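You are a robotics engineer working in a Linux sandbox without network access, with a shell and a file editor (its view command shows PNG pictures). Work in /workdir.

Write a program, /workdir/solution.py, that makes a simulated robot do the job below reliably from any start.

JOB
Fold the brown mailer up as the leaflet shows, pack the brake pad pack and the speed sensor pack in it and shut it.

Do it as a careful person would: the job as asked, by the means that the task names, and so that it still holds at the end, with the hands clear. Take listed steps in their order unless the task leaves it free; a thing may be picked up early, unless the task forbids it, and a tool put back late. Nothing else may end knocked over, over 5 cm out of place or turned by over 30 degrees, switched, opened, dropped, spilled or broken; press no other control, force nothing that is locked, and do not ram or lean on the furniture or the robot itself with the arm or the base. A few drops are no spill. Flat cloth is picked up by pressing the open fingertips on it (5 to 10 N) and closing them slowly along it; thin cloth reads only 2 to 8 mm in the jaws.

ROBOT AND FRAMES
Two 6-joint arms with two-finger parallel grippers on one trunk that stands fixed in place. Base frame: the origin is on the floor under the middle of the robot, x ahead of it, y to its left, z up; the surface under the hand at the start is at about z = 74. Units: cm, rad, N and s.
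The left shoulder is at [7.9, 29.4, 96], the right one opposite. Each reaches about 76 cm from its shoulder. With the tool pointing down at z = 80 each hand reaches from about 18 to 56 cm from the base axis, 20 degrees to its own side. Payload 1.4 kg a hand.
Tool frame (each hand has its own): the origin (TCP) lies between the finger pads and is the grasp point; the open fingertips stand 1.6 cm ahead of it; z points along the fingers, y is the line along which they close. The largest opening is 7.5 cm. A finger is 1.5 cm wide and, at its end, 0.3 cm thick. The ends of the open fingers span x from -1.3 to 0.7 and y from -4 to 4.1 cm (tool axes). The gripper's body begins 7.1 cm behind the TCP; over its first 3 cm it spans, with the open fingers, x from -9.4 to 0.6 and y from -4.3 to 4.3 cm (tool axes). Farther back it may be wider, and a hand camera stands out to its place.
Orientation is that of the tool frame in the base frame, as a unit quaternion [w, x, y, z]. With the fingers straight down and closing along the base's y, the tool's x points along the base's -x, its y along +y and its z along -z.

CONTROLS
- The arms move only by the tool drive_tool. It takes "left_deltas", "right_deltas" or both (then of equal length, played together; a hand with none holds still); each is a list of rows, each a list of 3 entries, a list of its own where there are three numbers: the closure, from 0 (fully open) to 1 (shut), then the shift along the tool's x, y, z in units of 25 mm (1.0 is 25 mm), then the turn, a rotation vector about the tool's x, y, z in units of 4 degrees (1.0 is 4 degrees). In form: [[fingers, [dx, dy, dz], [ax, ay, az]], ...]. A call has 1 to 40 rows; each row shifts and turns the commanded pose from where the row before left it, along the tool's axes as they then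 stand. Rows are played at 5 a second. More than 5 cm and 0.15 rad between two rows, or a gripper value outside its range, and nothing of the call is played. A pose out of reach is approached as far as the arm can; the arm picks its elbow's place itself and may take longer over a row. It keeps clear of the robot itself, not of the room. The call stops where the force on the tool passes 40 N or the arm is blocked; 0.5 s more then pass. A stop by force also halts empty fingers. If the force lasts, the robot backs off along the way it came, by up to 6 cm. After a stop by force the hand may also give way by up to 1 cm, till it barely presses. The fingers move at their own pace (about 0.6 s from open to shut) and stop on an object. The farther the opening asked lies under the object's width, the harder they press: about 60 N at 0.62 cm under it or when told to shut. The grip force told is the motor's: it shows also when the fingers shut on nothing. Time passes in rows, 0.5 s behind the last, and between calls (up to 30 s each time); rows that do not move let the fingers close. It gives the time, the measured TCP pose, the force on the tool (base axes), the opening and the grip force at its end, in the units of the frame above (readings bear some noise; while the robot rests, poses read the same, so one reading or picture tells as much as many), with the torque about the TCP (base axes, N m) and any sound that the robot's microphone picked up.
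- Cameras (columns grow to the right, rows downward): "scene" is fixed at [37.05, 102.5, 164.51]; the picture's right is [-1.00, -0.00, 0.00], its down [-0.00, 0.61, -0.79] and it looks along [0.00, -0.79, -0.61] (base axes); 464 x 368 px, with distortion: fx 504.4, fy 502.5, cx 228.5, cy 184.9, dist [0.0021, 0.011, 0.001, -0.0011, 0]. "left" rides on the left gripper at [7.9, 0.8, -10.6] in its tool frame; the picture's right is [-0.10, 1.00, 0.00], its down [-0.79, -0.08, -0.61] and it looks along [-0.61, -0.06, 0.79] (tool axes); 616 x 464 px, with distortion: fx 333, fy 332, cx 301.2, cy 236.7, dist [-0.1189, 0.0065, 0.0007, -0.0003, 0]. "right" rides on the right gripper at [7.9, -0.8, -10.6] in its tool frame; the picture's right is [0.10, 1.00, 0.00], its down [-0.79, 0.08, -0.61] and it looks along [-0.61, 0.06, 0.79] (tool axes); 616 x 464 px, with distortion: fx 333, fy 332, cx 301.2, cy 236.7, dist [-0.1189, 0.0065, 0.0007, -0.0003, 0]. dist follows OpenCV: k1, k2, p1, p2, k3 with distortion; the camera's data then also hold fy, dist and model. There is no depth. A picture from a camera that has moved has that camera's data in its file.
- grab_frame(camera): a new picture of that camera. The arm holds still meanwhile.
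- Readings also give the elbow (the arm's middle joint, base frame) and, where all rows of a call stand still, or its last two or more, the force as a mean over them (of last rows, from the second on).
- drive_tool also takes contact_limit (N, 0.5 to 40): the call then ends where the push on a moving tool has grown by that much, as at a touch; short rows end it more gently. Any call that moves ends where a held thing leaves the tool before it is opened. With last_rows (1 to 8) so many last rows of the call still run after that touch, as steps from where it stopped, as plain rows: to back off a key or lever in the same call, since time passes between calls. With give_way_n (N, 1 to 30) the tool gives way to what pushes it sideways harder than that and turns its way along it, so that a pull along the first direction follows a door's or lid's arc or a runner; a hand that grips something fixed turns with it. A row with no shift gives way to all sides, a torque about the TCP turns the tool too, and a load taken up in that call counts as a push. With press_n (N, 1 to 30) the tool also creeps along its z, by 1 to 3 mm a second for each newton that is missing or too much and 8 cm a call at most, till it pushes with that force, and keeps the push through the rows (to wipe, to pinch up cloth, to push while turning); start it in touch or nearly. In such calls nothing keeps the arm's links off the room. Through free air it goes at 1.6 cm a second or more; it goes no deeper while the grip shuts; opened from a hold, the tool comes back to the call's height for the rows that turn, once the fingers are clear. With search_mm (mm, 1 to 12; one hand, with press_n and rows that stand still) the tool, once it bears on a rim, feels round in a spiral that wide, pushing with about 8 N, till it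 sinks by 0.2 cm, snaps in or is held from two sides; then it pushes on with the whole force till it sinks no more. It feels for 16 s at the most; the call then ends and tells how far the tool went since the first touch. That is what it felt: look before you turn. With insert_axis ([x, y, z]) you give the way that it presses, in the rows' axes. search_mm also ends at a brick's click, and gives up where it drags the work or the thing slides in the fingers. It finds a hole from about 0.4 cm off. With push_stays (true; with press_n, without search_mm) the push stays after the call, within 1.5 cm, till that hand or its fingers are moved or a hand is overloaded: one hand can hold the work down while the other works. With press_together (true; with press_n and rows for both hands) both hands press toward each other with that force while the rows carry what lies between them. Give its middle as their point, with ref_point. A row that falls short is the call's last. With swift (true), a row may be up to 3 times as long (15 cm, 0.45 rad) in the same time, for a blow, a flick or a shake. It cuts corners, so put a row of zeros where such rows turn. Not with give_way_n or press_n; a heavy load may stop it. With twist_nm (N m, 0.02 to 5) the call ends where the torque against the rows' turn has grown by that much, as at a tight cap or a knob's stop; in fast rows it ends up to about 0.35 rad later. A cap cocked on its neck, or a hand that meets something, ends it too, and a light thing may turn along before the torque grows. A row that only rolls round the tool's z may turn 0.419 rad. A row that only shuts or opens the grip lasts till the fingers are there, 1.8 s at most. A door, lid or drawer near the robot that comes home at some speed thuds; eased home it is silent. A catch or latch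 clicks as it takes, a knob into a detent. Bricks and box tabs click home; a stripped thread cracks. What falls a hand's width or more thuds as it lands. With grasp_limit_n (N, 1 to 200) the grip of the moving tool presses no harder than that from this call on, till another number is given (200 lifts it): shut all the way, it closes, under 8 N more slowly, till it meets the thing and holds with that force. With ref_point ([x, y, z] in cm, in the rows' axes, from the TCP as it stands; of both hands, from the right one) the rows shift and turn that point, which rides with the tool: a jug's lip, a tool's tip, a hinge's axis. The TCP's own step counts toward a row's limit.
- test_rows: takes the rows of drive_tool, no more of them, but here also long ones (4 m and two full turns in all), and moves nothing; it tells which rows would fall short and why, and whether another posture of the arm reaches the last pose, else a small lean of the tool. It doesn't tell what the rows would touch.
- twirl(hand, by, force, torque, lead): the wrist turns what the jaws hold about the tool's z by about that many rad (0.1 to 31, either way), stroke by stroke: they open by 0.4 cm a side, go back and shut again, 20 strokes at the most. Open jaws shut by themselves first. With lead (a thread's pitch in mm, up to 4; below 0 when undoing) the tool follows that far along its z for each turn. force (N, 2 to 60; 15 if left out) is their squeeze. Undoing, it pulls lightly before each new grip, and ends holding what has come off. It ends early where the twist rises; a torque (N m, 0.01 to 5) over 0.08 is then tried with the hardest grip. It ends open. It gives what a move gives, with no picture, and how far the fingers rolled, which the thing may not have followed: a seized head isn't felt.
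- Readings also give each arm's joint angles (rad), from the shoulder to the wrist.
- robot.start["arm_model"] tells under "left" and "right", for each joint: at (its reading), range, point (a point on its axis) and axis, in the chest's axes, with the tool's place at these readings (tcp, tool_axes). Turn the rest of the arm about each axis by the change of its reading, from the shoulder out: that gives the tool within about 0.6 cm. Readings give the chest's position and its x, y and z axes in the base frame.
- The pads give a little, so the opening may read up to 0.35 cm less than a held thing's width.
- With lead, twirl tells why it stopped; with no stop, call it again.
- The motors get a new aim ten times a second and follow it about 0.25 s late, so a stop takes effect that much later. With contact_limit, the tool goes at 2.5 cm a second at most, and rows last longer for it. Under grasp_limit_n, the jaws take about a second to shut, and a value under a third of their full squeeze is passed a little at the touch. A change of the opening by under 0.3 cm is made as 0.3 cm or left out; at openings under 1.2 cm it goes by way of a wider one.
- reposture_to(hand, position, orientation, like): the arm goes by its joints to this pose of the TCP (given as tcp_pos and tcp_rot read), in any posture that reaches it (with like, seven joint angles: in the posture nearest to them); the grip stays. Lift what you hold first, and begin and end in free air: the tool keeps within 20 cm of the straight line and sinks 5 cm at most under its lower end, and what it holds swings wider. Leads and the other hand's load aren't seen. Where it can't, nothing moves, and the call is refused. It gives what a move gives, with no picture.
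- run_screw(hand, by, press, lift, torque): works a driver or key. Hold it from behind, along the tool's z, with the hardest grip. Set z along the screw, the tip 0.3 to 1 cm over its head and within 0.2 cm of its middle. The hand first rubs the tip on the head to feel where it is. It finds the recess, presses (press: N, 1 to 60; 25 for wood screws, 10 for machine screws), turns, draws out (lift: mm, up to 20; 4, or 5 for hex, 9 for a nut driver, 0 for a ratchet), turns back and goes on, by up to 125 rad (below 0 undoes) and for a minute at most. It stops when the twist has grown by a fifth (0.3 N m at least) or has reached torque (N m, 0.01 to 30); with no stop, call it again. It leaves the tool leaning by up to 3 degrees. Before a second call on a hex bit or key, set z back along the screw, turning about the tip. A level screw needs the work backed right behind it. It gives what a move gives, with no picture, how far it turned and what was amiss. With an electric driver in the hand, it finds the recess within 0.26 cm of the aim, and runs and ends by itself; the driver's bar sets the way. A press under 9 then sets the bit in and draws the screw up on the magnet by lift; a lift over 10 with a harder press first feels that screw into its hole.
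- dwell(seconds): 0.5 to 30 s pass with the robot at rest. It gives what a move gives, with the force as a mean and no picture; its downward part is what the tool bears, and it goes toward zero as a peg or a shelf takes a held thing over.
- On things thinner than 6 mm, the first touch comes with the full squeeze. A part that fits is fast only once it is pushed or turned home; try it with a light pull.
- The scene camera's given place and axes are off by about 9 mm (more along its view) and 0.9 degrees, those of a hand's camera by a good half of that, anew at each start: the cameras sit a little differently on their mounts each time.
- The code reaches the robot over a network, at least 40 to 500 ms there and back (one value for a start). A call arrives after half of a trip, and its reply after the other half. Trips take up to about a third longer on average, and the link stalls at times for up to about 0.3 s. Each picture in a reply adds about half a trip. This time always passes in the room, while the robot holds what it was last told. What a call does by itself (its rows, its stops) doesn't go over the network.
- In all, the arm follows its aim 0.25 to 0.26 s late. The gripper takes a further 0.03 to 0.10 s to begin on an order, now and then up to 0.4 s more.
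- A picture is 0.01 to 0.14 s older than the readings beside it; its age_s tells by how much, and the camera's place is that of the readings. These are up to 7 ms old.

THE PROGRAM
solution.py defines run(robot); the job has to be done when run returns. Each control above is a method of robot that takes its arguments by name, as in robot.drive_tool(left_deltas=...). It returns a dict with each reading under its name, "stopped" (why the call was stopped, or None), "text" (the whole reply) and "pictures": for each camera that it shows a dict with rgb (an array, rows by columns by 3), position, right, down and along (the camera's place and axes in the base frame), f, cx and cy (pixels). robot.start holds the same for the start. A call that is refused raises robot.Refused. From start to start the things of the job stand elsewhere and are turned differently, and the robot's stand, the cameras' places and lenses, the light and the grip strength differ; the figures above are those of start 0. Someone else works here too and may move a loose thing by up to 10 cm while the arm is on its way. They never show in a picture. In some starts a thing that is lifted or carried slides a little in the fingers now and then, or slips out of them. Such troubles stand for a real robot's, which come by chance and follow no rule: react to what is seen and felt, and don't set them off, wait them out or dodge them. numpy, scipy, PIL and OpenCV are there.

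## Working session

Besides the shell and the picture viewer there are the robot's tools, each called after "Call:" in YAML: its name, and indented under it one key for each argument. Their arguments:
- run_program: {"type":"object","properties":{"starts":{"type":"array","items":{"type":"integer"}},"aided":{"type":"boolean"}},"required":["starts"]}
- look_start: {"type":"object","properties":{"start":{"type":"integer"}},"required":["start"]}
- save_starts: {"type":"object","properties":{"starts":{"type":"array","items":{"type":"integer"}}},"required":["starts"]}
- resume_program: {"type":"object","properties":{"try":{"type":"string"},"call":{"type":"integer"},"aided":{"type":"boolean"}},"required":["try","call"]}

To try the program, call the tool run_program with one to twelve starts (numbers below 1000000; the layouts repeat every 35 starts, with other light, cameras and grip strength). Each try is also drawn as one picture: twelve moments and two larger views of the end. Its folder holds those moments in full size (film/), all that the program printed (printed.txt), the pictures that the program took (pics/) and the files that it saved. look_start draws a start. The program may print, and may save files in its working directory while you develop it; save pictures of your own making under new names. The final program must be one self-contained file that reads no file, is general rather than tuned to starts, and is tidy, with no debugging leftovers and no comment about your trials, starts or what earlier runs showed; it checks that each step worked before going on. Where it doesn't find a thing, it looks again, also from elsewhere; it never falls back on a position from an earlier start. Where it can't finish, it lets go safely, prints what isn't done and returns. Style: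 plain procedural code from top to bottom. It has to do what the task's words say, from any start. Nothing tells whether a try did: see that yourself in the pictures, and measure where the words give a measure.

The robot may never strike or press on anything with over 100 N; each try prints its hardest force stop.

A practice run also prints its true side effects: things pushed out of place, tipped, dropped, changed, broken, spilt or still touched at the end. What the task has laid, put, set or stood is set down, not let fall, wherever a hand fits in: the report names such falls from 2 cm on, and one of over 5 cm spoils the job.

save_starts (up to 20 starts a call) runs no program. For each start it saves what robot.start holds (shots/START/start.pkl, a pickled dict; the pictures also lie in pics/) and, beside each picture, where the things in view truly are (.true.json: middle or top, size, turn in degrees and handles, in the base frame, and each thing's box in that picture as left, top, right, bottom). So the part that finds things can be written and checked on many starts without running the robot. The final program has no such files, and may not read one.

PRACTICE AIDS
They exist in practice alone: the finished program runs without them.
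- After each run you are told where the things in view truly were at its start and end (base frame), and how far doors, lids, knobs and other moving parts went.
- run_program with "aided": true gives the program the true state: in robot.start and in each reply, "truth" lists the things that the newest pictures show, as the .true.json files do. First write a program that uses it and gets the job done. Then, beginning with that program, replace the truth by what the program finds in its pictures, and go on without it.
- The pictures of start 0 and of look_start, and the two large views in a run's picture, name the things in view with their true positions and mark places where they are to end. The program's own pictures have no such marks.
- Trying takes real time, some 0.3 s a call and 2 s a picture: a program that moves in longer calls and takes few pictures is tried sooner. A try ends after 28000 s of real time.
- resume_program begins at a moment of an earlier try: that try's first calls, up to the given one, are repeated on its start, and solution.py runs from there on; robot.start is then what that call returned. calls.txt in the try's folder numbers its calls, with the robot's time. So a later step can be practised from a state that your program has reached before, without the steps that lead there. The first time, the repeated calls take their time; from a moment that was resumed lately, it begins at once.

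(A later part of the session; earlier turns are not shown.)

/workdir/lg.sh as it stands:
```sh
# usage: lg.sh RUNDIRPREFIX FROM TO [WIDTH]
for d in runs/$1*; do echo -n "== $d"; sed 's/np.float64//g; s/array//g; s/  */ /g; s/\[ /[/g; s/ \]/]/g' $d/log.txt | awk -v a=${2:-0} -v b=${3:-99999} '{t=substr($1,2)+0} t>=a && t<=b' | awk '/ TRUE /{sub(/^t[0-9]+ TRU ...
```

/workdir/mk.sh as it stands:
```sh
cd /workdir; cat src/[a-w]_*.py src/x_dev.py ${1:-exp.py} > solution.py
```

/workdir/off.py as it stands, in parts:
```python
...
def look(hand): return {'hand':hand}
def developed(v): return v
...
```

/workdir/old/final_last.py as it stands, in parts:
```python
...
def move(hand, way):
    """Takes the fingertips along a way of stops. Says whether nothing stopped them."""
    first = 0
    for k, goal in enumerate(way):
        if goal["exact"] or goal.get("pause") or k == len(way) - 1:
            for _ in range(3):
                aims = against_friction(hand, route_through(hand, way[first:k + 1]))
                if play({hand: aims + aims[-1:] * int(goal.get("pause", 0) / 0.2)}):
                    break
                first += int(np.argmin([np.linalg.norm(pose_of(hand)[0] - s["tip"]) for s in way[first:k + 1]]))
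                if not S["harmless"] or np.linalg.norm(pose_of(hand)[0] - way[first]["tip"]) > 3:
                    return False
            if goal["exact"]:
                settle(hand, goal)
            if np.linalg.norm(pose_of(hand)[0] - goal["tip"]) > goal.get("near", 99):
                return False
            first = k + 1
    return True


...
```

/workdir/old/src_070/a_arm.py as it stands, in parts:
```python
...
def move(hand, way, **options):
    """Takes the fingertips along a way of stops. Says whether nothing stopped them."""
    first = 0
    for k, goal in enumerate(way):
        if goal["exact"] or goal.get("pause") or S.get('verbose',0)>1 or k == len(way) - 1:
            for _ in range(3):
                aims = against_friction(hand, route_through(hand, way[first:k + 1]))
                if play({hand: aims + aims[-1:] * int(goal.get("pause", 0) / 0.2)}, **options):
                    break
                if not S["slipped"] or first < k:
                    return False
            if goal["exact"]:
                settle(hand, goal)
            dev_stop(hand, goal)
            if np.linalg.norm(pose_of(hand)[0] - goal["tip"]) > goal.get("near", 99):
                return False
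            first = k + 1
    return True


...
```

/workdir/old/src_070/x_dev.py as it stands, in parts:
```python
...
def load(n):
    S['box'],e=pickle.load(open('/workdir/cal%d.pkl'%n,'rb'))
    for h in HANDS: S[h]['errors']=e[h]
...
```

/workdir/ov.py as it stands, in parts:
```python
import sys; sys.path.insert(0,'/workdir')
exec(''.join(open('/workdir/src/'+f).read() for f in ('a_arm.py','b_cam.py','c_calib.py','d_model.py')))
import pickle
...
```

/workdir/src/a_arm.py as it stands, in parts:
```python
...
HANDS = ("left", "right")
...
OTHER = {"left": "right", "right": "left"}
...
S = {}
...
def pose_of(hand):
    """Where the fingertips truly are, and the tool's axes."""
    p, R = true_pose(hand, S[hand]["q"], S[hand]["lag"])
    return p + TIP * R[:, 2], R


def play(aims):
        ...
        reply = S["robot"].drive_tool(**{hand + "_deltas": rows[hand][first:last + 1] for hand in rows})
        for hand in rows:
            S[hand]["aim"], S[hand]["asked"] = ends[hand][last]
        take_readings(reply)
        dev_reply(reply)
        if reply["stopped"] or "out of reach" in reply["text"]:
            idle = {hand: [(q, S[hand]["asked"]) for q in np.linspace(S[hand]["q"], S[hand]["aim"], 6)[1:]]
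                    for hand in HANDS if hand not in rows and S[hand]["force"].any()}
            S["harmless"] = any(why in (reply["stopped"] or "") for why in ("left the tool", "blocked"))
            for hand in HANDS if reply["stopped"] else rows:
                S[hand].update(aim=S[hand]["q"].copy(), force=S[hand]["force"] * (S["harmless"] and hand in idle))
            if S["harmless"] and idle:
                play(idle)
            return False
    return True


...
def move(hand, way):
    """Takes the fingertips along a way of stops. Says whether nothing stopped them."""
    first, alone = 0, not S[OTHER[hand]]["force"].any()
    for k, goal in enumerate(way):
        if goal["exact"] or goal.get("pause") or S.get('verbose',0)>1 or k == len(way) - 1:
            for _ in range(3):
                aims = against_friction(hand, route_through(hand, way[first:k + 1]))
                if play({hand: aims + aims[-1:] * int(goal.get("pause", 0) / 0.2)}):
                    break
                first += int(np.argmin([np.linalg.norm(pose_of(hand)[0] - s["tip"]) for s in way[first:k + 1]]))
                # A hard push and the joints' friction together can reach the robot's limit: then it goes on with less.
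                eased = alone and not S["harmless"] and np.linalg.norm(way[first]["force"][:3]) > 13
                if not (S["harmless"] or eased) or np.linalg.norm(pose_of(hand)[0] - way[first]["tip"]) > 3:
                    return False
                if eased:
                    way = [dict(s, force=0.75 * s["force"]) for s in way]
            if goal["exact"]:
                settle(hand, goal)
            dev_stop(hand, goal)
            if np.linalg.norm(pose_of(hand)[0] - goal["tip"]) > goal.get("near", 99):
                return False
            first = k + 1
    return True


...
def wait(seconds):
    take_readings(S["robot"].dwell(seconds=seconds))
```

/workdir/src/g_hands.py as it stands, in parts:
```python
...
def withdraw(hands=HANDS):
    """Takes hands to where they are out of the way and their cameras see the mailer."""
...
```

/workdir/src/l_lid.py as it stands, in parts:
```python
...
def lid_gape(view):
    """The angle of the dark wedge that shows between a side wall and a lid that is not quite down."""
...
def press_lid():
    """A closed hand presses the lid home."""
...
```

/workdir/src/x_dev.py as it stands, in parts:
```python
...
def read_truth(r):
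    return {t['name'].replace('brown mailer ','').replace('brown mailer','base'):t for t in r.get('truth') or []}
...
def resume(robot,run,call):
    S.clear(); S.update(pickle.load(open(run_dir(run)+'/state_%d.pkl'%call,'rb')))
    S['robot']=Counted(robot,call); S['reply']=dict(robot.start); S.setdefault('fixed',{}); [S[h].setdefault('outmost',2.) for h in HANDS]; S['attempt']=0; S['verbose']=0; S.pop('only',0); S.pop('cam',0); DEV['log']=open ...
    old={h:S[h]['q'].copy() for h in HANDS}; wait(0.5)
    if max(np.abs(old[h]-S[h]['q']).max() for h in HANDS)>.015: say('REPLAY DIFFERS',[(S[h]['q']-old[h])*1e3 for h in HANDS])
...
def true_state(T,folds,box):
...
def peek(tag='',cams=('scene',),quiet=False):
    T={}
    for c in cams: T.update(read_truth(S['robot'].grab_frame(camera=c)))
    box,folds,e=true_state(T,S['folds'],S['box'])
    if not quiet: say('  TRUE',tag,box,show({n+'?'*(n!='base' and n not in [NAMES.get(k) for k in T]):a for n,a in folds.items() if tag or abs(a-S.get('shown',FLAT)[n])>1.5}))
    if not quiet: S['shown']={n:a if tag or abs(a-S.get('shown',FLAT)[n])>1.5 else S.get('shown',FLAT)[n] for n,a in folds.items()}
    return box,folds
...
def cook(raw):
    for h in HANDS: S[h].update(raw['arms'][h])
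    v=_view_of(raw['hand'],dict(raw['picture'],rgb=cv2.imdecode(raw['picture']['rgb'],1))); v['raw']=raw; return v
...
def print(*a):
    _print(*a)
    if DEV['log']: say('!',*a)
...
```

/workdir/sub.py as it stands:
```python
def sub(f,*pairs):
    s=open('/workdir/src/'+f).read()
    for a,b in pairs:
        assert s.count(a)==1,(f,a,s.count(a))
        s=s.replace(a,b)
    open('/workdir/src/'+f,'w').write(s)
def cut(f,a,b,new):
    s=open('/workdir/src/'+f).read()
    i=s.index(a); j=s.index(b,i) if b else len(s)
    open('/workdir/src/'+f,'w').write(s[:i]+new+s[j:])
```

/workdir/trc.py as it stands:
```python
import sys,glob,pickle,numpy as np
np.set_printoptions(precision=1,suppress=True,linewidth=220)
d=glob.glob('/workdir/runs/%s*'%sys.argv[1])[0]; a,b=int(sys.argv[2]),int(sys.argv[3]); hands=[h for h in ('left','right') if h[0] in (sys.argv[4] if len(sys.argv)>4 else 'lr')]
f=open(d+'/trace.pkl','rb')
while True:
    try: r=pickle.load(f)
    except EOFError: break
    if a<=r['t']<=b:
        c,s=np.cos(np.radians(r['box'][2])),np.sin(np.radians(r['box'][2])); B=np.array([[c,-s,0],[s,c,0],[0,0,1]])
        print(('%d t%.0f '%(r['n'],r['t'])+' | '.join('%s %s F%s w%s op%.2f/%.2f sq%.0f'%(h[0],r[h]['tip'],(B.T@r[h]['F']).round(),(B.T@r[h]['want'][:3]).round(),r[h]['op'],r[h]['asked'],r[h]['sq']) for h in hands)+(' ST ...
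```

```bash
cd /workdir; ls runs/125_start17/pics | tail -12; cat src/x_dev.py | sed -n 1,132p | grep -n "def peek" -A22; tail -3 runs/125_start17/log.txt | cut -c1-400; python3 trc.py 125_start17 1478 1520 l; python3 trc.py 125_start2 1192 1220 l;  python3 trc.py 125_start16 1275 1310 l
```

```text
764_left.json
764_left.png
765_right.json
765_right.png
766_left.json
766_left.png
767_right.json
767_right.png
769_left.json
769_left.png
770_right.json
770_right.png
83:def peek(tag='',cams=('scene',),quiet=False):
84-    T={}
85-    for c in cams: T.update(read_truth(S['robot'].grab_frame(camera=c)))
86-    box,folds,e=true_state(T,S['folds'],S['box'])
87-    if not quiet: say('  TRUE',tag,box,show({n+'?'*(n!='base' and n not in [NAMES.get(k) for k in T]):a for n,a in folds.items() if tag or abs(a-S.get('shown',FLAT)[n])>1.5}))
88-    if not quiet: S['shown']={n:a if tag or abs(a-S.get('shown',FLAT)[n])>1.5 else S.get('shown',FLAT)[n] for n,a in folds.items()}
89-    return box,folds
90-_view_of=view_of
91-def view_of(hand,picture):
92-    raw=dict(hand=hand,picture=dict(picture,rgb=cv2.imencode('.png',np.asarray(picture['rgb']))[1]),arms={h:{k:S[h][k] for k in('q','lag','opening')} for h in HANDS},truth=getattr(S['robot'],'last',{}).get('truth'),t=S['reply']['t'],call=S['robot'].n)
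93-    v=_view_of(hand,picture); v['raw']=raw; return v
94-def cook(raw):
95-    for h in HANDS: S[h].update(raw['arms'][h])
96-    v=_view_of(raw['hand'],dict(raw['picture'],rgb=cv2.imdecode(raw['picture']['rgb'],1))); v['raw']=raw; return v
97-def compare(T,worked=()):
98-    if not T: return ''
99-    box,folds,e=true_state(T,S['folds'],S['box']); known=[NAMES[n] for n in T if n in NAMES]+['base']; wk=[n for k in worked or () for n in np.atleast_1d(k)]
100-    d=S['box']-box; d[2]=wrap(d[2])
101-    return 'err%s %s'%(d,' '.join('%s=%.0f/%.0f'%(short(n),S['folds'][n],folds[n]) for n in known if abs(S['folds'][n]-folds[n])>3 or n in wk and len(wk)<5))
102-_track=track
103-def track(views,worked=None,stir=1.0):
104-    before=snapshot(); t0=time.process_time(); ok=_track(views,worked,stir); T={}
105-    for v in views: T.update(read_truth(v['raw']))
t1516 DONE shut_lid front=90 back=90 lid=85 tuck=89 fe+=90 be+=90 wing+=92 outer+=90 top+=82 inner+=98 fe-=90 be-=90 wing-=87 outer-=90 top-=82 inner-=98
t1516 MARK shut_lid call 706
t1530   TRUE end [ 39.9   0.9 -90.5] front?=90 back?=91 lid=88 tuck=92 fe+=90 be+=90 wing+=93 outer+=90 top+=81 inner+=99 fe-=90 be-?=90 wing-=92 outer-=90 top-=81 inner-=98
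684 t1479 l [0.2 -2.7 8.8] F[-0 1 1] w[0 1 -1] op2.73/2.70 sq3
685 t1480 l [0.1 -3.2 7.6] F[-1 -1 -0] w[0 1 -1] op2.70/2.70 sq2 STOP row 2 (left hand): the held thing left the tool; 
686 t1482 l [0.1 -3.1 7.6] F[-4 -4 5] w[0 1 -1] op2.70/2.70 sq3
687 t1484 l [0.2 -3.3 7.8] F[-1 -1 -5] w[0 1 -1] op2.73/2.80 sq4
688 t1485 l [0.3 -3.6 7.6] F[5 3 -3] w[0 1 -1] op2.73/2.80 sq4
689 t1486 l [0.3 -3.8 7.4] F[1 2 4] w[0 1 -1] op2.73/2.80 sq3
690 t1487 l [0.1 -4 7.3] F[-1 2 5] w[0 1 -1] op2.73/2.80 sq3
691 t1490 l [0.2 -3.9 7.5] F[-7 -6 2] w[0 1 -2] op3.10/3.00 sq1
692 t1492 l [0.2 -4 7.5] F[3 3 0] w[0 1 -2] op3.10/3.00 sq1
693 t1493 l [0.2 -4.1 7.4] F[6 5 -0] w[0 1 -2] op3.10/3.00 sq1
694 t1494 l [0.2 -4.4 7.2] F[4 4 -1] w[0 1 -2] op3.10/3.00 sq0
695 t1496 l [0.2 -4.6 7] F[-6 -6 3] w[0 1 -3] op4.34/4.50 sq1
696 t1498 l [0.2 -4.9 6.9] F[7 5 -2] w[0 1 -3] op4.34/4.50 sq1
697 t1499 l [-0.2 -5.3 6.5] F[5 7 -2] w[0 1 -3] op4.34/4.50 sq1
698 t1500 l [-0.3 -5.7 6.6] F[0 2 -5] w[0 1 -3] op4.34/4.50 sq0
699 t1501 l [-0.3 -5.8 6.7] F[-0 1 -3] w[0 1 -3] op4.31/4.50 sq0
700 t1506 l [-0.3 -6.1 5.3] F[-2 -7 15] w[0 1 -14] op6.51/6.50 sq0
701 t1509 l [0.3 -6.3 12.8] F[1 -2 -4] w[0 0 0] op6.54/6.50 sq0
702 t1516 l [-26.4 -2 25.5] F[-5 6 -1] w[0 0 0] op7.50/7.50 sq0
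660 t1192 l [-1.8 -2.9 7.9] F[-1 -0 1] w[0 1 -1] op2.74/2.80 sq3 STOP row 1 (left hand): the held thing left the tool; 
661 t1195 l [-1.8 -3.1 8.2] F[0 1 -4] w[0 1 -1] op2.74/2.80 sq4
662 t1198 l [-1.7 -3.5 7.9] F[-7 -5 4] w[0 1 -2] op2.88/3.00 sq4
663 t1199 l [-1.9 -4 7.3] F[-1 0 5] w[0 1 -2] op2.84/3.00 sq0
664 t1200 l [-2 -4.4 7.1] F[-0 1 4] w[0 1 -2] op2.84/3.00 sq0
665 t1202 l [-2.1 -4.6 7] F[-7 -5 3] w[0 1 -3] op4.36/4.50 sq1
666 t1203 l [-2 -5 7.1] F[-1 -0 -2] w[0 1 -3] op4.36/4.50 sq0
667 t1207 l [-2.2 -5.8 5.4] F[-5 -7 15] w[0 1 -14] op6.48/6.50 sq0
668 t1210 l [-1.8 -6.2 13.2] F[0 0 -5] w[0 0 0] op6.48/6.50 sq0
669 t1217 l [-26.4 -1.8 25.5] F[-5 7 0] w[0 0 0] op7.49/7.50 sq0
669 t1275 l [0.2 -1.9 10.6] F[-5 -6 5] w[-0 1 -1] op2.59/2.70 sq3
670 t1276 l [0.2 -2.1 10.2] F[0 -3 7] w[-0 1 -1] op2.59/2.70 sq3
671 t1278 l [0.1 -2.7 9.4] F[-0 1 7] w[-0 1 -1] op2.59/2.70 sq2
672 t1279 l [0.1 -2.6 9.4] F[0 -3 9] w[-0 1 -1] op2.59/2.70 sq2
673 t1279 l [0.2 -2.6 9.3] F[-7 -5 6] w[-0 1 -1] op2.59/2.70 sq2
674 t1280 l [0.2 -2.6 8.9] F[-7 -6 5] w[-0 1 -1] op2.62/2.70 sq3
675 t1281 l [0.3 -2.7 9] F[5 2 -4] w[-0 1 -1] op2.62/2.70 sq4
676 t1282 l [0.1 -3.2 7.9] F[0 -0 6] w[-0 1 -1] op2.59/2.70 sq2
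677 t1283 l [0.1 -3 8] F[2 0 6] w[-0 1 -1] op2.59/2.70 sq3
678 t1284 l [0.2 -2.9 8] F[-5 -4 7] w[-0 1 -1] op2.59/2.70 sq2
679 t1285 l [0.1 -2.9 8] F[-0 -0 -6] w[-0 1 -1] op2.59/2.70 sq4
680 t1285 l [0.1 -2.9 7.9] F[4 1 4] w[-0 1 -1] op2.62/2.70 sq3
681 t1288 l [0.2 -3.2 8.5] F[-1 0 -5] w[-0 1 -1] op2.62/2.80 sq4
682 t1291 l [0.3 -3.7 8.4] F[-6 -5 4] w[-0 1 -2] op2.81/3.00 sq3
683 t1294 l [0.1 -4.6 7.4] F[-6 -6 2] w[-0 1 -3] op4.63/4.50 sq1
684 t1294 l [0.1 -5.1 7.2] F[0 0 5] w[-0 1 -3] op4.63/4.50 sq1
685 t1299 l [-0.3 -6.1 5.4] F[-1 -6 16] w[-0 1 -14] op6.55/6.50 sq0
686 t1302 l [0.1 -6.5 13.1] F[1 -0 -6] w[0 0 0] op6.55/6.50 sq0
687 t1309 l [-27.3 -2 26] F[-4 5 -2] w[0 0 0] op7.49/7.50 sq0
```

```bash
cd /workdir; cat > t.py <<'E'
import glob,cv2,numpy as np
rows=[]
for r in ('125_start17','125_start2','125_start16'):
    fs=sorted(glob.glob('runs/%s/pics/*.png'%r),key=lambda f:int(f.split('/')[-1].split('_')[0]))[-4:-2]
    print(fs)
    rows.append(np.hstack([cv2.imread(f) for f in fs]))
cv2.imwrite('v/a.png',np.vstack(rows))
E
python3 t.py
```

```text
['runs/125_start17/pics/766_left.png', 'runs/125_start17/pics/767_right.png']
['runs/125_start2/pics/729_left.png', 'runs/125_start2/pics/730_right.png']
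['runs/125_start16/pics/747_left.png', 'runs/125_start16/pics/748_right.png']
```

View /workdir/v/a.png

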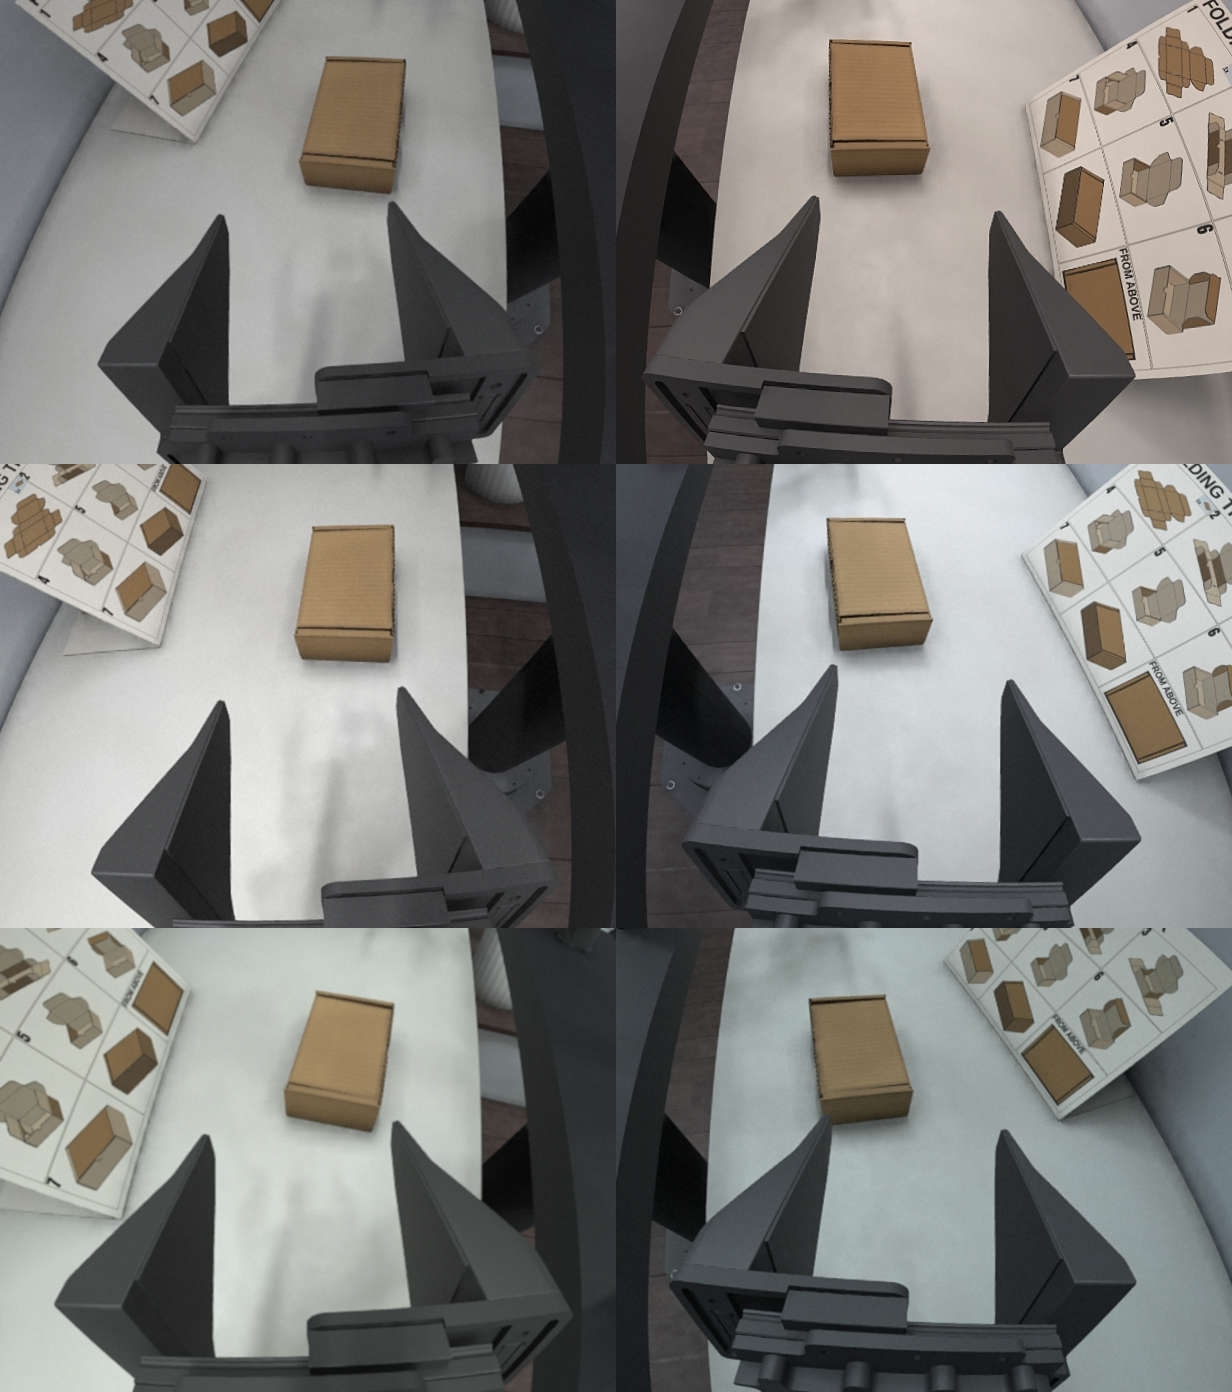

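```bash
cd /workdir; sed -n 102,132p src/x_dev.py | cut -c1-260; cat > t.py <<'E'
import glob
exec(compile(''.join(open(f).read() for f in sorted(glob.glob('/workdir/src/[a-w]_*.py'))+['/workdir/src/x_dev.py']),'all','exec'))
print=_print
for d in sorted(glob.glob('runs/12[45]_*')):
    sts=sorted(int(f.split('_')[-1][:-4]) for f in glob.glob(d+'/state_*.pkl'))
    for f in sorted(glob.glob(d+'/obs_*.pkl'))[-4:]:
        n=int(f[-8:-4])
        if n not in sts: continue
        o=pickle.load(open(f,'rb')); S.clear(); S.update(pickle.load(open(d+'/state_%d.pkl'%n,'rb')))
        if S['folds']['lid']<70: continue
        raws=o['views'] if isinstance(o,dict) else o[1]
        vs=[cook(r) for r in raws]; T={}
        for r in raws: T.update(read_truth(r))
        box,folds,e=true_state(T,S['folds'],S['box'])
        print(d[5:],n,'true lid %.1f tuck %.1f'%(folds['lid'],folds['tuck']),'est %.1f'%S['folds']['lid'],'gape',[round(lid_gape(developed(v) if 'light' not in v else v),2) for v in vs])
E
python3 t.py
```

```text
_track=track
def track(views,worked=None,stir=1.0):
    before=snapshot(); t0=time.process_time(); ok=_track(views,worked,stir); T={}
    for v in views: T.update(read_truth(v['raw']))
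    if DEV['scene']: T.update(read_truth(S['robot'].grab_frame(camera='scene')))
    if DEV['log']:
        for k in ('inside','apart'): before.pop(k)
        pickle.dump(dict(S=before,raws=[v['raw'] for v in views],worked=worked,stir=stir,T=T),open('obs_%04d.pkl'%S['robot'].n,'wb'))
    say(' obs%d'%S['robot'].n,''.join(v['hand'][0] for v in views),'%.2f'%S['share'],'' if ok else 'LOST',S['box'],compare(T,worked) or ' '.join('%s=%.0f'%(short(n),S['folds'][n]) for k in worked or () for n in np.atleast_1d(k)),'cpu%.0f'%(time.process_time()-
    return ok
_note_pack=note_pack
def note_pack(name,views):
    ok=_note_pack(name,views); T={}
    for v in views: T.update(read_truth(v['raw']))
    p=S['packs'].get(name)
    say(' pack',name[:5],(p['at'],round(p['yaw']),p['size'][2],round(p['miss'],2)) if ok else 'LOST',(T[name]['centre'],T[name]['yaw']) if name in T else '')
    return ok
def stages(first,last=99):
    try:
        for st in STAGES[first:last+1]:
            st(); say('DONE',st.__name__,show(S['folds'])); mark(st.__name__)
    except Hitch as e:
        say('GAVE UP',e); print('GAVE UP',e); hands_off()
    withdraw()
_print=print
def print(*a):
    _print(*a)
    if DEV['log']: say('!',*a)
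def reading(h):
    a=S[h]; J=jacobian(h,a['q']); J[:3]/=100
    return np.linalg.solve(J.T,STIFFNESS*(a['aim']-a['q']))[:3]Traceback (most recent call last):
  File "/workdir/t.py", line 11, in <module>
    raws=o['views'] if isinstance(o,dict) else o[1]
         ~^^^^^^^^^
KeyError: 'views'
```

```bash
cd /workdir; sed -i "s/o\['views'\]/o['raws']/" t.py; python3 t.py
```

```text
124_start10 729 true lid 91.3 tuck 87.8 est 84.1 gape [np.float64(-2.59), np.float64(-2.41)]
124_start11 729 true lid 84.4 tuck 91.8 est 84.3 gape [np.float64(4.37), np.float64(4.59)]
124_start11 740 true lid 91.2 tuck 90.4 est 83.7 gape [np.float64(-4.18), np.float64(-2.23)]
124_start12 728 true lid 77.6 tuck 92.1 est 78.8 gape [np.float64(10.05), np.float64(12.0)]
124_start12 742 true lid 91.3 tuck 86.4 est 84.3 gape [np.float64(-3.36), np.float64(-1.18)]
124_start3 707 true lid 91.0 tuck 87.9 est 84.5 gape [np.float64(-5.0), np.float64(-3.14)]
124_start8 737 true lid 90.6 tuck 84.0 est 91.2 gape [np.float64(-0.14), np.float64(-1.82)]
124_start9 682 true lid 91.1 tuck 86.8 est 84.5 gape [np.float64(-4.32), np.float64(-0.73)]
125_start14 759 true lid 77.2 tuck 92.5 est 79.3 gape [np.float64(10.73), np.float64(11.46)]
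125_start14 771 true lid 91.0 tuck 91.1 est 83.9 gape [np.float64(-3.0), np.float64(-1.41)]
125_start15 776 true lid 91.1 tuck 86.0 est 91.9 gape [np.float64(-4.32), np.float64(-2.91)]
125_start16 689 true lid 90.9 tuck 88.9 est 84.5 gape [np.float64(-4.05), np.float64(-2.36)]
125_start17 704 true lid 88.0 tuck 91.5 est 84.6 gape [np.float64(0.77), np.float64(1.46)]
125_start18 639 true lid 89.9 tuck 89.0 est 84.4 gape [np.float64(-2.68), np.float64(-2.86)]
125_start19 697 true lid 77.8 tuck 99.2 est 79.5 gape [np.float64(10.37), np.float64(12.1)]
125_start19 708 true lid 91.3 tuck 88.3 est 83.9 gape [np.float64(-4.0), np.float64(-2.82)]
125_start2 671 true lid 87.8 tuck 91.8 est 84.6 gape [np.float64(0.77), np.float64(1.46)]
```

```bash
cd /workdir; cat > exp.py <<'E'
def run(robot):
    import os
    resume(robot,'125_start17',706)
    peek('a',('left','right'))
    for k in range(2):
        press_lid(); withdraw(); peek('b',('left','right')); print([lid_gape(look(h)) for h in HANDS])
        wait(20); peek('c',('left','right'))
E
sh mk.sh; sh lg.sh 125_start13 0 100 200; sh lg.sh 125_start14 250 345 200; sh lg.sh 125_start14 1090 1260 200
```

```text
== runs/125_start13
t19 obs18 llllllrr 0.80 [28.4 40.2 189.] err[1.2 -0.1 -0.9] 
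t19 pack brake LOST ([1.4, 56.0, 74.8], -91.0)
t19 pack speed (([41.5, 9.4, 73.8]), 36, (1.7), (0.37)) ([40.5, 9.7, 74.8], -143.0)
t44 obs40 llllllrrllllllrrrr 0.87 [28.2 40.1 -171.5] err[1. -0.2 -1.4] 
t44 pack brake LOST ([1.4, 56.0, 74.8], -91.0)
t44 pack speed (([41.1, 9.2, 73.8]), 36, (1.7), (0.37)) ([40.5, 9.7, 74.8], -143.0)
t44 GAVE UP could not find the mailer and both packs
t44 ! GAVE UP could not find the mailer and both packs => end [27.3 40.3 -170.] 
== runs/125_start14
t252 obs105 lllllrrrrr 0.93 [44.9 1.9 -206.3] err[0. 0. -0.1] 
t252 DONE lay_out  M105
t252 plan left 1.00 [3. 0. 0.] tilt90 az120 | [-3. 8.4 0.] tilt28 az-60
t258 obs108 lr 0.87 [45. 1.9 -206.4] err[0.1 0.1 -0.1] 
t270 obs112 l 0.77 [44.9 1.8 -206.3] err[0. -0. -0.1] 
t299 obs127 l 0.76 [44.9 1.7 -207.3] err[0. -0.1 -1.1] back=18/18 base=18/18 
t312 STOP row 23 (right hand): the force on the tool passed its limit at 40 N (the readin 
t312 at right [44.3 -6.8 74.9] [-3.3 7.8 0.9] q [0.3 0.9 1.5 0.6 0.5 -0.8] F [1.3 0.2 0.1] want [0. 0. -20.] eadings are from after the stop); the commanded pose is now the measured one
t312 ! raise the front and back walls: the left hand was held up
t332 obs143 lr 0.94 [43.6 -0.1 -205.5] err[0.1 0.1 -0.1] front=4/3 back=36/35 base=35/36  M143
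t332 plan left 0.73 [3. 0. 0.] tilt90 az120 | [3. 9.2 0.] tilt28 az-90
t340 obs146 lr 0.87 [43.5 -0.1 -205.3] err[0. 0.1 0.1] 
== runs/125_start14
t1092 obs489 lr 0.76 [41.4 -1.4 -92.8] err[0.4 -0.1 -0.1] wing-=6/0 top-=76/81  M489
t1092 DONE fold_sides front=89 back=90 fe+=90 be+=90 outer+=90 top+=82 inner+=98 fe-=90 be-=90 wing-=6 outer-=90 top-=82 inner-=98 M489
t1092 plan left 0.67 [0. -1. 0.] tilt30 az90 
t1099 pack brake (([39.9, 41.6, 73.9]), 19, (1.7), (0.16)) ([39.5, 41.4, 74.8], -160.0)
t1106 ! pack the brake pad pack: the fingers did not close on the pack
t1116 obs500 lr 0.93 [41.4 -1.3 -92.7] err[0.5 0. -0.1]  M500
t1116 pack brake LOST ([46.2, 47.0, 74.8], -155.0)
t1171 pack brake (([46.6, 47.4, 73.7]), 47, (1.7), (0.74)) ([46.2, 47.0, 74.8], -155.0)
t1171 plan left 0.67 [0. -1. 0.] tilt30 az90 
t1177 pack brake (([46.6, 47.5, 73.9]), 26, (1.7), (0.16)) ([46.2, 47.0, 74.8], -155.0)
t1177 ! pack the brake pad pack: the pack has moved
t1187 obs523 lr 0.93 [41.4 -1.3 -92.7] err[0.5 0. 0.]  M523
t1187 plan left 0.67 [0. -1. 0.] tilt28 az90 
t1194 pack brake (([46.8, 47.4, 73.9]), 25, (1.7), (0.15)) ([46.2, 47.0, 74.8], -155.0)
t1217 obs537 lr 0.91 [41.4 -1.2 -92.8] err[0.5 0.2 -0.1] 
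t1217 slid [-0. 0. -0.1] {'at': ([42.5, 1.6, 82.7]), 'yaw': (-2.982770779419057), 'size': ([7.5, 4.8, 1.7]), 'miss': (0.05673948441085984)}
t1240 pack brake (([42.5, 2.3, 73.9]), 0, (1.7), (0.45)) ([41.7, 1.5, 75.1], 177.0)
t1240 obs551 lr 0.92 [41.5 -1.4 -92.7] err[0.5 -0. 0.]  M551
t1240 plan right 0.90 [0. -1. 0.] tilt30 az90 
t1247 pack speed (([40.3, -42. , 74.]), 161, (1.7), (0.1)) ([39.4, -41.8, 74.8], -20.0)
```

Call:
resume_program:
  try: "125_start17"
  call: 706
  aided: true

```text
start 17: the program ran to its end; ended at 1617 s after 34 calls; force stops 0; side effects: none; picture: runs/126_start17/film.png
truly, at the start (base frame, cm): brown mailer middle [36.0, 2.6, 74.1], turned -81.0 degrees; brake pad pack middle [48.6, 31.4, 74.8], turned -123.0 degrees; brown mailer inside top [36.4, 2.7, 74.3], turned -81.0 degrees; speed sensor pack middle [46.2, -37.2, 74.8], turned -73.0 degrees; brown mailer right inner wall middle [38.9, -15.8, 74.1], turned to 0.0 degrees (shut 90.0, open 0.0); brown mailer right wall top middle [38.4, -12.7, 74.1], turned to 0.0 degrees (shut 90.0, open 0.0); brown mailer right outer wall middle [37.9, -9.5, 74.1], turned to -0.0 degrees (shut 90.0, open 0.0); brown mailer right front ear middle [29.5, -10.1, 74.1], turned to -0.0 degrees (shut 90.0, open 0.0); brown mailer right back ear middle [46.1, -7.4, 74.1], turned to 0.0 degrees (shut 90.0, open 0.0); brown mailer front wall middle [27.6, 1.3, 74.1], turned to 0.0 degrees (shut 90.0, open 0.0); brown mailer right lid wing middle [54.4, -4.9, 74.1], turned to 0.0 degrees (shut 90.0, open 0.0); brown mailer back wall middle [44.5, 3.9, 74.1], turned to -0.0 degrees (shut 90.0, open 0.0); brown mailer lid middle [52.7, 5.2, 74.1], turned to -0.0 degrees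 (shut 90.0, open 0.0); leaflet middle [71.5, -17.5, 87.3], turned -98.0 degrees; brown mailer left front ear middle [25.9, 12.6, 74.1], turned to -0.0 degrees (shut 90.0, open 0.0); brown mailer left inner wall middle [33.1, 21.0, 74.1], turned to 0.0 degrees (shut 90.0, open 0.0)
truly, at the end (base frame, cm): brown mailer right wall top middle [39.8, -8.1, 80.0], turned to 80.6 degrees (shut 90.0, open 0.0); brown mailer left wall top middle [40.0, 9.9, 80.0], turned to 81.1 degrees (shut 90.0, open 0.0); brown mailer right outer wall middle [39.8, -8.5, 77.1], turned to 89.6 degrees (shut 90.0, open 0.0); brown mailer right lid wing middle [39.8, -7.2, 77.8], turned to 92.6 degrees (shut 90.0, open 0.0); brown mailer left outer wall middle [40.0, 10.2, 77.1], turned to 89.6 degrees (shut 90.0, open 0.0); brown mailer right inner wall middle [39.8, -7.7, 77.2], turned to 98.6 degrees (shut 90.0, open 0.0); brown mailer left lid wing middle [39.9, 9.0, 77.8], turned to 92.5 degrees (shut 90.0, open 0.0); brown mailer left inner wall middle [40.0, 9.5, 77.2], turned to 98.1 degrees (shut 90.0, open 0.0); brown mailer lid middle [40.0, 0.9, 79.9], turned to 89.1 degrees (shut 90.0, open 0.0); brown mailer tuck flap middle [34.5, 0.9, 77.4], turned to 90.5 degrees (shut 90.0, open 0.0); brown mailer front wall middle [34.2, 0.9, 77.0], turned to 89.4 degrees (shut 90.0, open 0.0); brown mailer back wall middle [45.5, 0.9, 77.1], turned to 91.0 degrees (shut 90.0, open 0.0); leaflet middle [71.5, -17.5, 87.3], turned -98.0 degrees
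truly, parts that move: brown mailer right inner wall turns from 90 (shut) to 0 (open) degrees: 0 at the start, 0 to 110.1 on the way, 98.6 at the end; brown mailer right wall top turns from 90 (shut) to 0 (open) degrees: 0 at the start, -1 to 99 on the way, 80.6 at the end; brown mailer right outer wall turns from 90 (shut) to 0 (open) degrees: -0 at the start, -0.5 to 90.7 on the way, 89.6 at the end; brown mailer right front ear turns from 90 (shut) to 0 (open) degrees: -0 at the start, -16.5 to 172 on the way, 89.5 at the end; brown mailer right back ear turns from 90 (shut) to 0 (open) degrees: 0 at the start, -0.2 to 154.2 on the way, 89.5 at the end; brown mailer front wall turns from 90 (shut) to 0 (open) degrees: 0 at the start, -0.8 to 144 on the way, 89.4 at the end; brown mailer right lid wing turns from 90 (shut) to 0 (open) degrees: 0 at the start, 0 to 162.8 on the way, 92.6 at the end; brown mailer back wall turns from 90 (shut) to 0 (open) degrees: -0 at the start, -0 to 126.5 on the way, 91 at the end
[np.float64(-0.7730382950177779), np.float64(-0.22736420441699398)]
[np.float64(-0.36378272706719006), np.float64(0.3183098861837901)]
```

```bash
cd /workdir; grep TRUE runs/126_start17/log.txt | sed 's/.*\(t[0-9]*\) *TRUE \(.\).*\(lid=[0-9]* tuck=[0-9]*\).*/\1 \2 \3/'; cat src/h_find.py; python3 trc.py 125_start14 299 316
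```

```text
t1520 a lid=88 tuck=92
t1545 b lid=89 tuck=90
t1568 c lid=89 tuck=90
t1592 b lid=89 tuck=90
t1616 c lid=89 tuck=90


# ---------------------------------------------------------------- finding things

def from_above(views):
    """Maps of the table's plane: light, yellow, red, card, and whether it was seen."""
    total = np.zeros((5,) + GRID.shape[:2])
    for view in views:
        uv, rays = project(view, GRID), GRID - view["p"]
        ahead = rays @ view["R"][:, 2] > 0.55 * np.linalg.norm(rays, axis=-1)
        weight = ahead * (sample(view["clear"], uv) > 0.99) * (40 / np.linalg.norm(rays, axis=-1)) ** 6
        total += weight * np.array([sample(view[layer], uv) for layer in ("light", "yellow", "red", "card")] + [1 + 0 * weight])
    return total / (total[4] + 1e-9)


def look_round(headings):
    """Views from high up; each hand turns outward through some headings for as long as it sees the table go on.

    An arm that has leaves close before its camera swings no farther out from then on.
    """
    def high(hand, heading, pitch):
        swing = min(heading, 0.25, S[hand]["outmost"])
        return posture_stop(hand, [swing, -0.2 * pitch, 1.68 - 0.6 * pitch, 1.46 - 0.2 * pitch, pitch * np.sin(heading - swing), heading - swing])

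    for hand in sorted(HANDS, key=lambda hand: SIDE[hand] * pose_of(hand)[0][1]):
        travel(hand, high(hand, headings[0], 0))
    views = []
    for hand in HANDS:
        for k, heading in enumerate(headings):
            ahead = ([6, 30] + np.outer(range(25, 50), [np.cos(heading), np.sin(heading)])) * [1, SIDE[hand]]
            light, _, _, _, seen = from_above(views)
            if k and np.mean(((light > -0.9) * seen)[cell(ahead)]) < 0.25 or heading > S[hand]["outmost"] + 1.5:
                break
            for pitch in (0.36, 0) if k % 2 else (0, 0.36):
                travel(hand, high(hand, heading, pitch))
                views.append(look(hand))
            if heading < 0 and np.mean((views[-1]["red"] < -0.25) & (views[-1]["yellow"] > 0.2)) > 0.035:
                S[hand]["outmost"] = min(heading, S[hand]["outmost"])
    return [developed(view) for view in views]


def find_blank(views):
    """The pose at which the flat blank's shape covers the most card, and how well it matches there."""
    _, _, _, card, seen = from_above(views)
    votes, found = (np.clip(4 * card - 2, -1, 1) * seen).astype(np.float32), []
    for heading in range(-180, 180, 4):
        shape = np.zeros((260, 260), np.float32)
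        for panel in PANELS.values():
            corners = panel["corners"] @ turn("z", heading)[:2, :2].T
            cv2.fillPoly(shape, [(4 * corners[:, ::-1] + 130).astype(np.int32)], 1)
        shape = cv2.resize(shape, (65, 65), interpolation=cv2.INTER_AREA)
        match = cv2.filter2D(votes, -1, shape, borderType=cv2.BORDER_CONSTANT) / shape.sum()
        found.append((match.max(), *GRID.reshape(-1, 3)[match.argmax(), :2], heading))
    return np.array(max(found)[1:]), max(found)[0]


def map_table(views):
    """Notes how far each place is inside the table's edge, and how far from things that are no part of the job."""
    light, yellow, red, _, seen = from_above(views)
    blank = np.min([gap for _, gap in gaps_to_card(to_mailer(GRID), FLAT)], 0) < 2.5
    plain = (light > -0.5) & (seen > 0.5) & (np.hypot(yellow, red) < 0.09)
    S["inside"] = -distance_out(hull_of(largest(opened(plain | blank & (yellow > 0.2), 5))))
    foreign = opened(~blank & (yellow > 0.12) & (yellow > red), 2)
    count, labels = cv2.connectedComponents(grown(foreign, 13).astype(np.uint8))
    things = [hull_of(foreign & (labels == k)) for k in range(1, count) if foreign[labels == k].sum() > 40]
    S["apart"] = distance_out(np.any(things + [0 * blank], 0)) - 4


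def sight_pack(name, view, floor=TABLE, slack=0.1):
    """A pack's pose from the outline of its colour in a view, with by how many cm that misses."""
    pixels = np.argwhere(view["paints"][name])[:, ::-1]
    if len(pixels) < 40:
        return {"miss": 99}
    rays = rays_through(view, pixels) @ view["R"].T
    places = view["p"] + rays * ((floor + 1.5 - view["p"][2]) / np.minimum(rays[:, 2:], -0.01))
    near = (np.linalg.norm(places - view["p"], axis=1) < 90) & ((S["inside"][cell(places)] > -3) | (floor > TABLE))
    near &= near.any() and np.linalg.norm(places - np.median(places[near], 0), axis=1) < 9
    if near.sum() < 40:
        return {"miss": 99}
    ways = np.array([np.cos(np.arange(24) * np.pi / 12), np.sin(np.arange(24) * np.pi / 12)])
    extent, middle = (pixels[near] @ ways).max(0) - 0.4, places[near].mean(0)
    pixel, sights = np.linalg.norm(middle - view["p"]) / view["f"], []

    def misses(x, size):
        corners = (np.array(list(np.ndindex(2, 2, 2))) - [0.5, 0.5, 0]) * size @ turn("z", x[3]).T + x[:3]
        return np.r_[((project(view, corners) @ ways).max(0) - extent) * pixel, 0.2 * (x[2] - floor) / slack]

    for size in (PACKS[name], PACKS[name][[0, 2, 1]]):
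        for yaw in (0, 60, 120):
            best = least_squares(misses, [*middle[:2], floor, yaw], x_scale=[1, 1, 1, 15], max_nfev=15, args=(size,))
            sights.append({"at": best.x[:3], "yaw": best.x[3], "size": size, "miss": np.sqrt(np.mean(best.fun ** 2)) + pixel + 0.1 * (size[2] > 2)})
    return min(sights, key=lambda sight: sight["miss"])


def note_pack(name, views):
    """Notes where a pack lies, if one of some views shows it well; else it counts as lost."""
    sight = min([sight_pack(name, view) for view in views], key=lambda sight: sight["miss"])
    S["packs"].pop(name, None)
    if sight["miss"] < 0.8:
        S["packs"][name] = sight
    return name in S["packs"]


SWEEPS = ((-0.8, -0.05, 0.7), (-0.45, 0.3, 1.05, 1.8))


def survey():
    """Finds the blank, the table and the packs, and with the blank as a gauge the arms' errors."""
    views, unknown = [], S["spread"]
    for headings in SWEEPS:
        views += look_round(headings)
        S["box"], match = find_blank(views)
        S["spread"] = unknown
        if match > 0.35 and track(views, stir=2.5):
            for hand in HANDS:
                fit_fingers(hand, [view for view in views if view["hand"] == hand])
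            views = [developed(view) for view in views]
            map_table(views)
            if all([note_pack(name, views) for name in PACKS]):
                return
        S["box"] = np.array([200.0, 0, 0])
    raise Hitch("could not find the mailer and both packs")
128 t302 l [3.4 -7.2 3.8] F[-0 -3 4] w[0 0 0] op5.02/5.00 sq0 | r [-3.2 8.4 0.2] F[3 2 23] w[0 0 -20] op0.00/0.00 sq36
129 t303 l [2.8 -7.5 3.9] F[9 3 5] w[0 0 0] op5.02/5.00 sq0 | r [-3.2 8.4 0.2] F[2 4 24] w[0 0 -20] op0.00/0.00 sq36
130 t304 l [2.8 -7.5 3.7] F[8 5 4] w[0 0 0] op5.02/5.00 sq0 | r [-3.2 8.4 0.2] F[2 3 24] w[0 0 -20] op0.00/0.00 sq36
131 t305 l [3 -7.4 3.7] F[0 -1 -4] w[0 0 0] op5.02/5.00 sq0 | r [-3.2 8.4 0.2] F[2 3 24] w[0 0 -20] op0.00/0.00 sq36
132 t307 l [3.1 -7 4.5] F[-0 1 -5] w[0 0 0] op0.38/0.00 sq7 | r [-3.2 8.4 0.2] F[3 3 24] w[0 0 -20] op0.00/0.00 sq36
133 t312 l [2.8 5.3 13.6] F[-1 -1 1] w[-0 4 -15] op0.22/0.00 sq53 | r [-3.3 7.8 0.9] F[-1 -1 0] w[0 0 -20] op0.00/0.00 sq0 STOP row 23 (right hand): the force on the tool passed
134 t314 l [3 5.3 13.5] F[4 -0 -0] w[0 0 0] op0.22/0.00 sq53 | r [-3.3 7.8 0.7] F[-1 -1 0] w[0 0 0] op0.00/0.00 sq0
135 t316 l [2.9 5.3 13.5] F[-0 -0 -0] w[0 0 0] op3.02/3.00 sq0 | r [-3.2 7.9 0.7] F[0 -1 0] w[0 0 0] op0.00/0.00 sq0
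```

View /workdir/runs/125_start13/film.png

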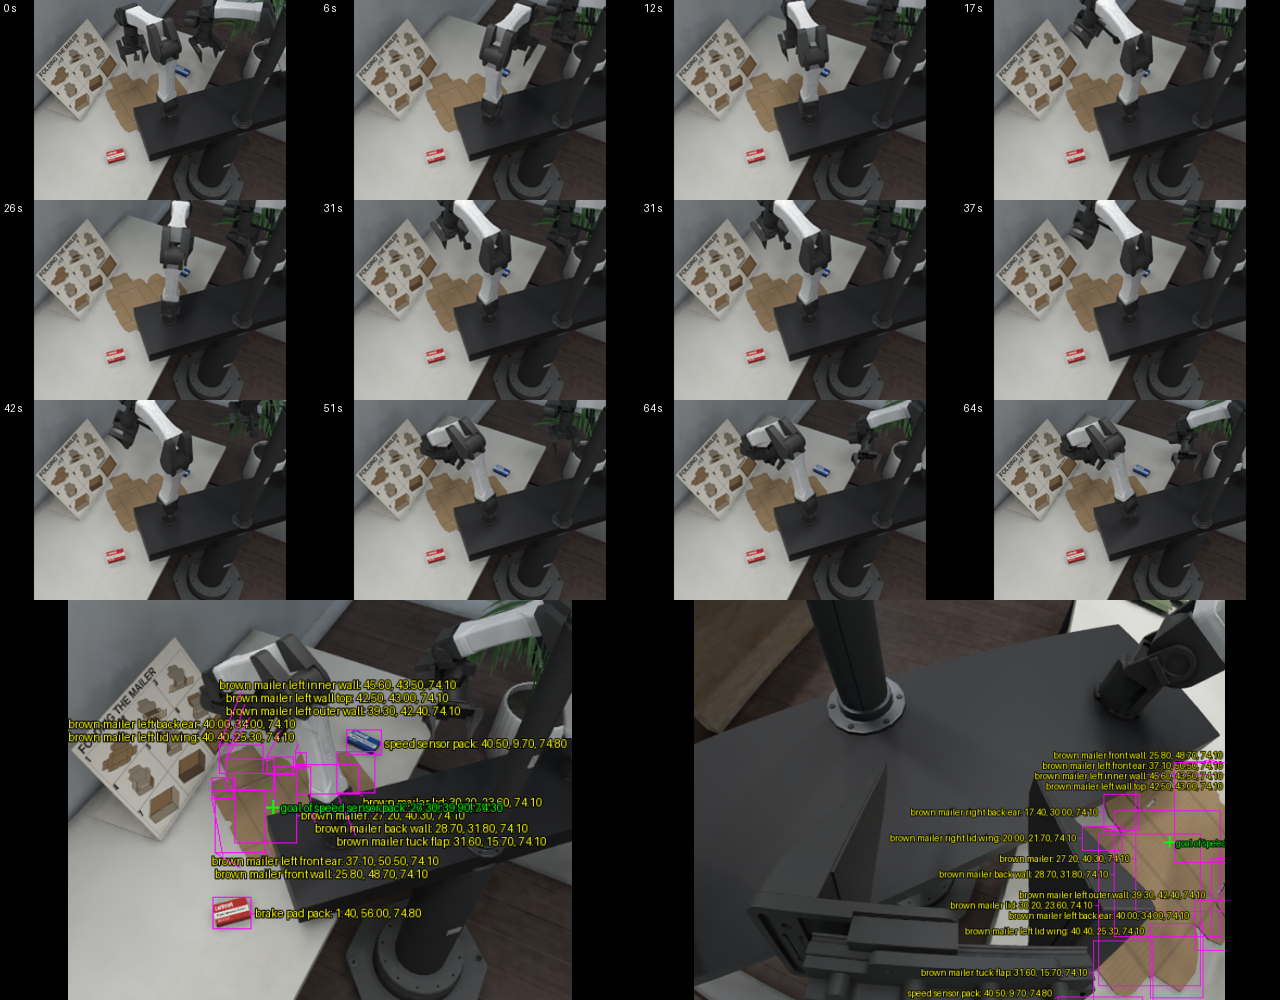

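```bash
cd /workdir; cat > t.py <<'E'
exec(open('/workdir/sub.py').read())
sub('a_arm.py',('''    first, alone = 0, not S[OTHER[hand]]["force"].any()
''','''    first = 0
'''),
('''                # A hard push and the joints' friction together can reach the robot's limit: then it goes on with less.
                eased = alone and not S["harmless"] and np.linalg.norm(way[first]["force"][:3]) > 13
                if not (S["harmless"] or eased) or np.linalg.norm(pose_of(hand)[0] - way[first]["tip"]) > 3:
                    return False
                if eased:
                    way = [dict(s, force=0.75 * s["force"]) for s in way]
''','''                if not S["harmless"] or np.linalg.norm(pose_of(hand)[0] - way[first]["tip"]) > 3:
                    return False
'''),
('''            S["harmless"] = any(why in (reply["stopped"] or "") for why in ("left the tool", "blocked"))
''','''            # A light pinch reads as a lost thing, and a hard push together with the joints' friction as an overload.
            pushing_hard = [hand + " hand): the force" for hand in HANDS if np.linalg.norm(S[hand]["force"][:3]) > 14.5]
            S["harmless"] = any(why in (reply["stopped"] or "") for why in ["left the tool", "blocked"] + pushing_hard)
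'''))
E
python3 t.py; cat > exp.py <<'E'
def run(robot):
    resume(robot,'125_start17',706)
    global stop
    old=stop
    for secs in (10,25):
        def stop(*a,**k):
            s=old(*a,**k)
            if s.get('pause')==1.0: s['pause']=secs
            return s
        press_lid(); withdraw(); peek('b',('left','right')); print([lid_gape(look(h)) for h in HANDS])
        wait(20); peek('c',('left','right'))
E
sh mk.sh; grep -h "STOP\|^t[0-9]* *at " runs/125_start15/log.txt | head -6 | cut -c1-420;  sh lg.sh 125_start15 40 130 200
```

```text
t65 STOP  ["ached as far as the arm can: row 1 (row 1: the arm would meet the robot's body; short by 1.3 cm and 0.017 rad)"]
t65   at right [ 28.1 -51.3  76.7] [26.9 18.2  2.7] q [-0.8  0.2  2.6 -0.2 -0.  -0.1] F [-3.6  6.2  2.1] want [0. 0. 0.] 
t72 STOP  ["roached as far as the arm can: row 2 (row 2: the arm would meet the robot's body; short by 0.4 cm and 0.0 rad)"]
t72   at right [ 28.9 -52.   78.5] [26.8 19.2  4.5] q [-0.8  0.1  2.6 -0.3 -0.  -0.1] F [ 4.3 -4.5 -5. ] want [0. 0. 0.] 
t260 STOP  ['proached as far as the arm can: row 2 (row 2: the arm would meet the other arm; short by 1.2 cm and 0.017 rad)']
t260   at right [ 55.6 -19.   74.3] [11.3 -7.4  0.3] q [0.3 0.9 1.4 0.5 0.1 1.3] F [-10.4  -5.7   6.8] want [ 2.4  3.2 -7. ] 
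== runs/125_start15
t43 pack brake (([57.4, 2.8, 73.9]), 10, (1.7), (0.11)) ([56.8, 2.9, 74.8], 11.0)
t65 STOP ["ached as far as the arm can: row 1 (row 1: the arm would meet the robot's body; short by 1.3 cm and 0.017 rad)"]
t65 at right [28.1 -51.3 76.7] [26.9 18.2 2.7] q [-0.8 0.2 2.6 -0.2 -0. -0.1] F [-3.6 6.2 2.1] want [0. 0. 0.] 
t65 ! set the brake pad pack aside: the right hand was held up
t72 STOP ["roached as far as the arm can: row 2 (row 2: the arm would meet the robot's body; short by 0.4 cm and 0.0 rad)"]
t72 at right [28.9 -52. 78.5] [26.8 19.2 4.5] q [-0.8 0.1 2.6 -0.3 -0. -0.1] F [4.3 -4.5 -5.] want [0. 0. 0.] 
t79 obs40 lr 0.94 [34. -24.5 -146.5] err[-0. -0.4 -0.5]  M40
t79 pack brake LOST ([29.7, -52.5, 74.8], -48.0)
t128 pack brake (([29.3, -55.2, 73.8]), 125, (1.7), (0.51)) ([29.7, -52.5, 74.8], -48.0)
t128 plan right 1.00 [0. -1. 0.] tilt2 az90 
```

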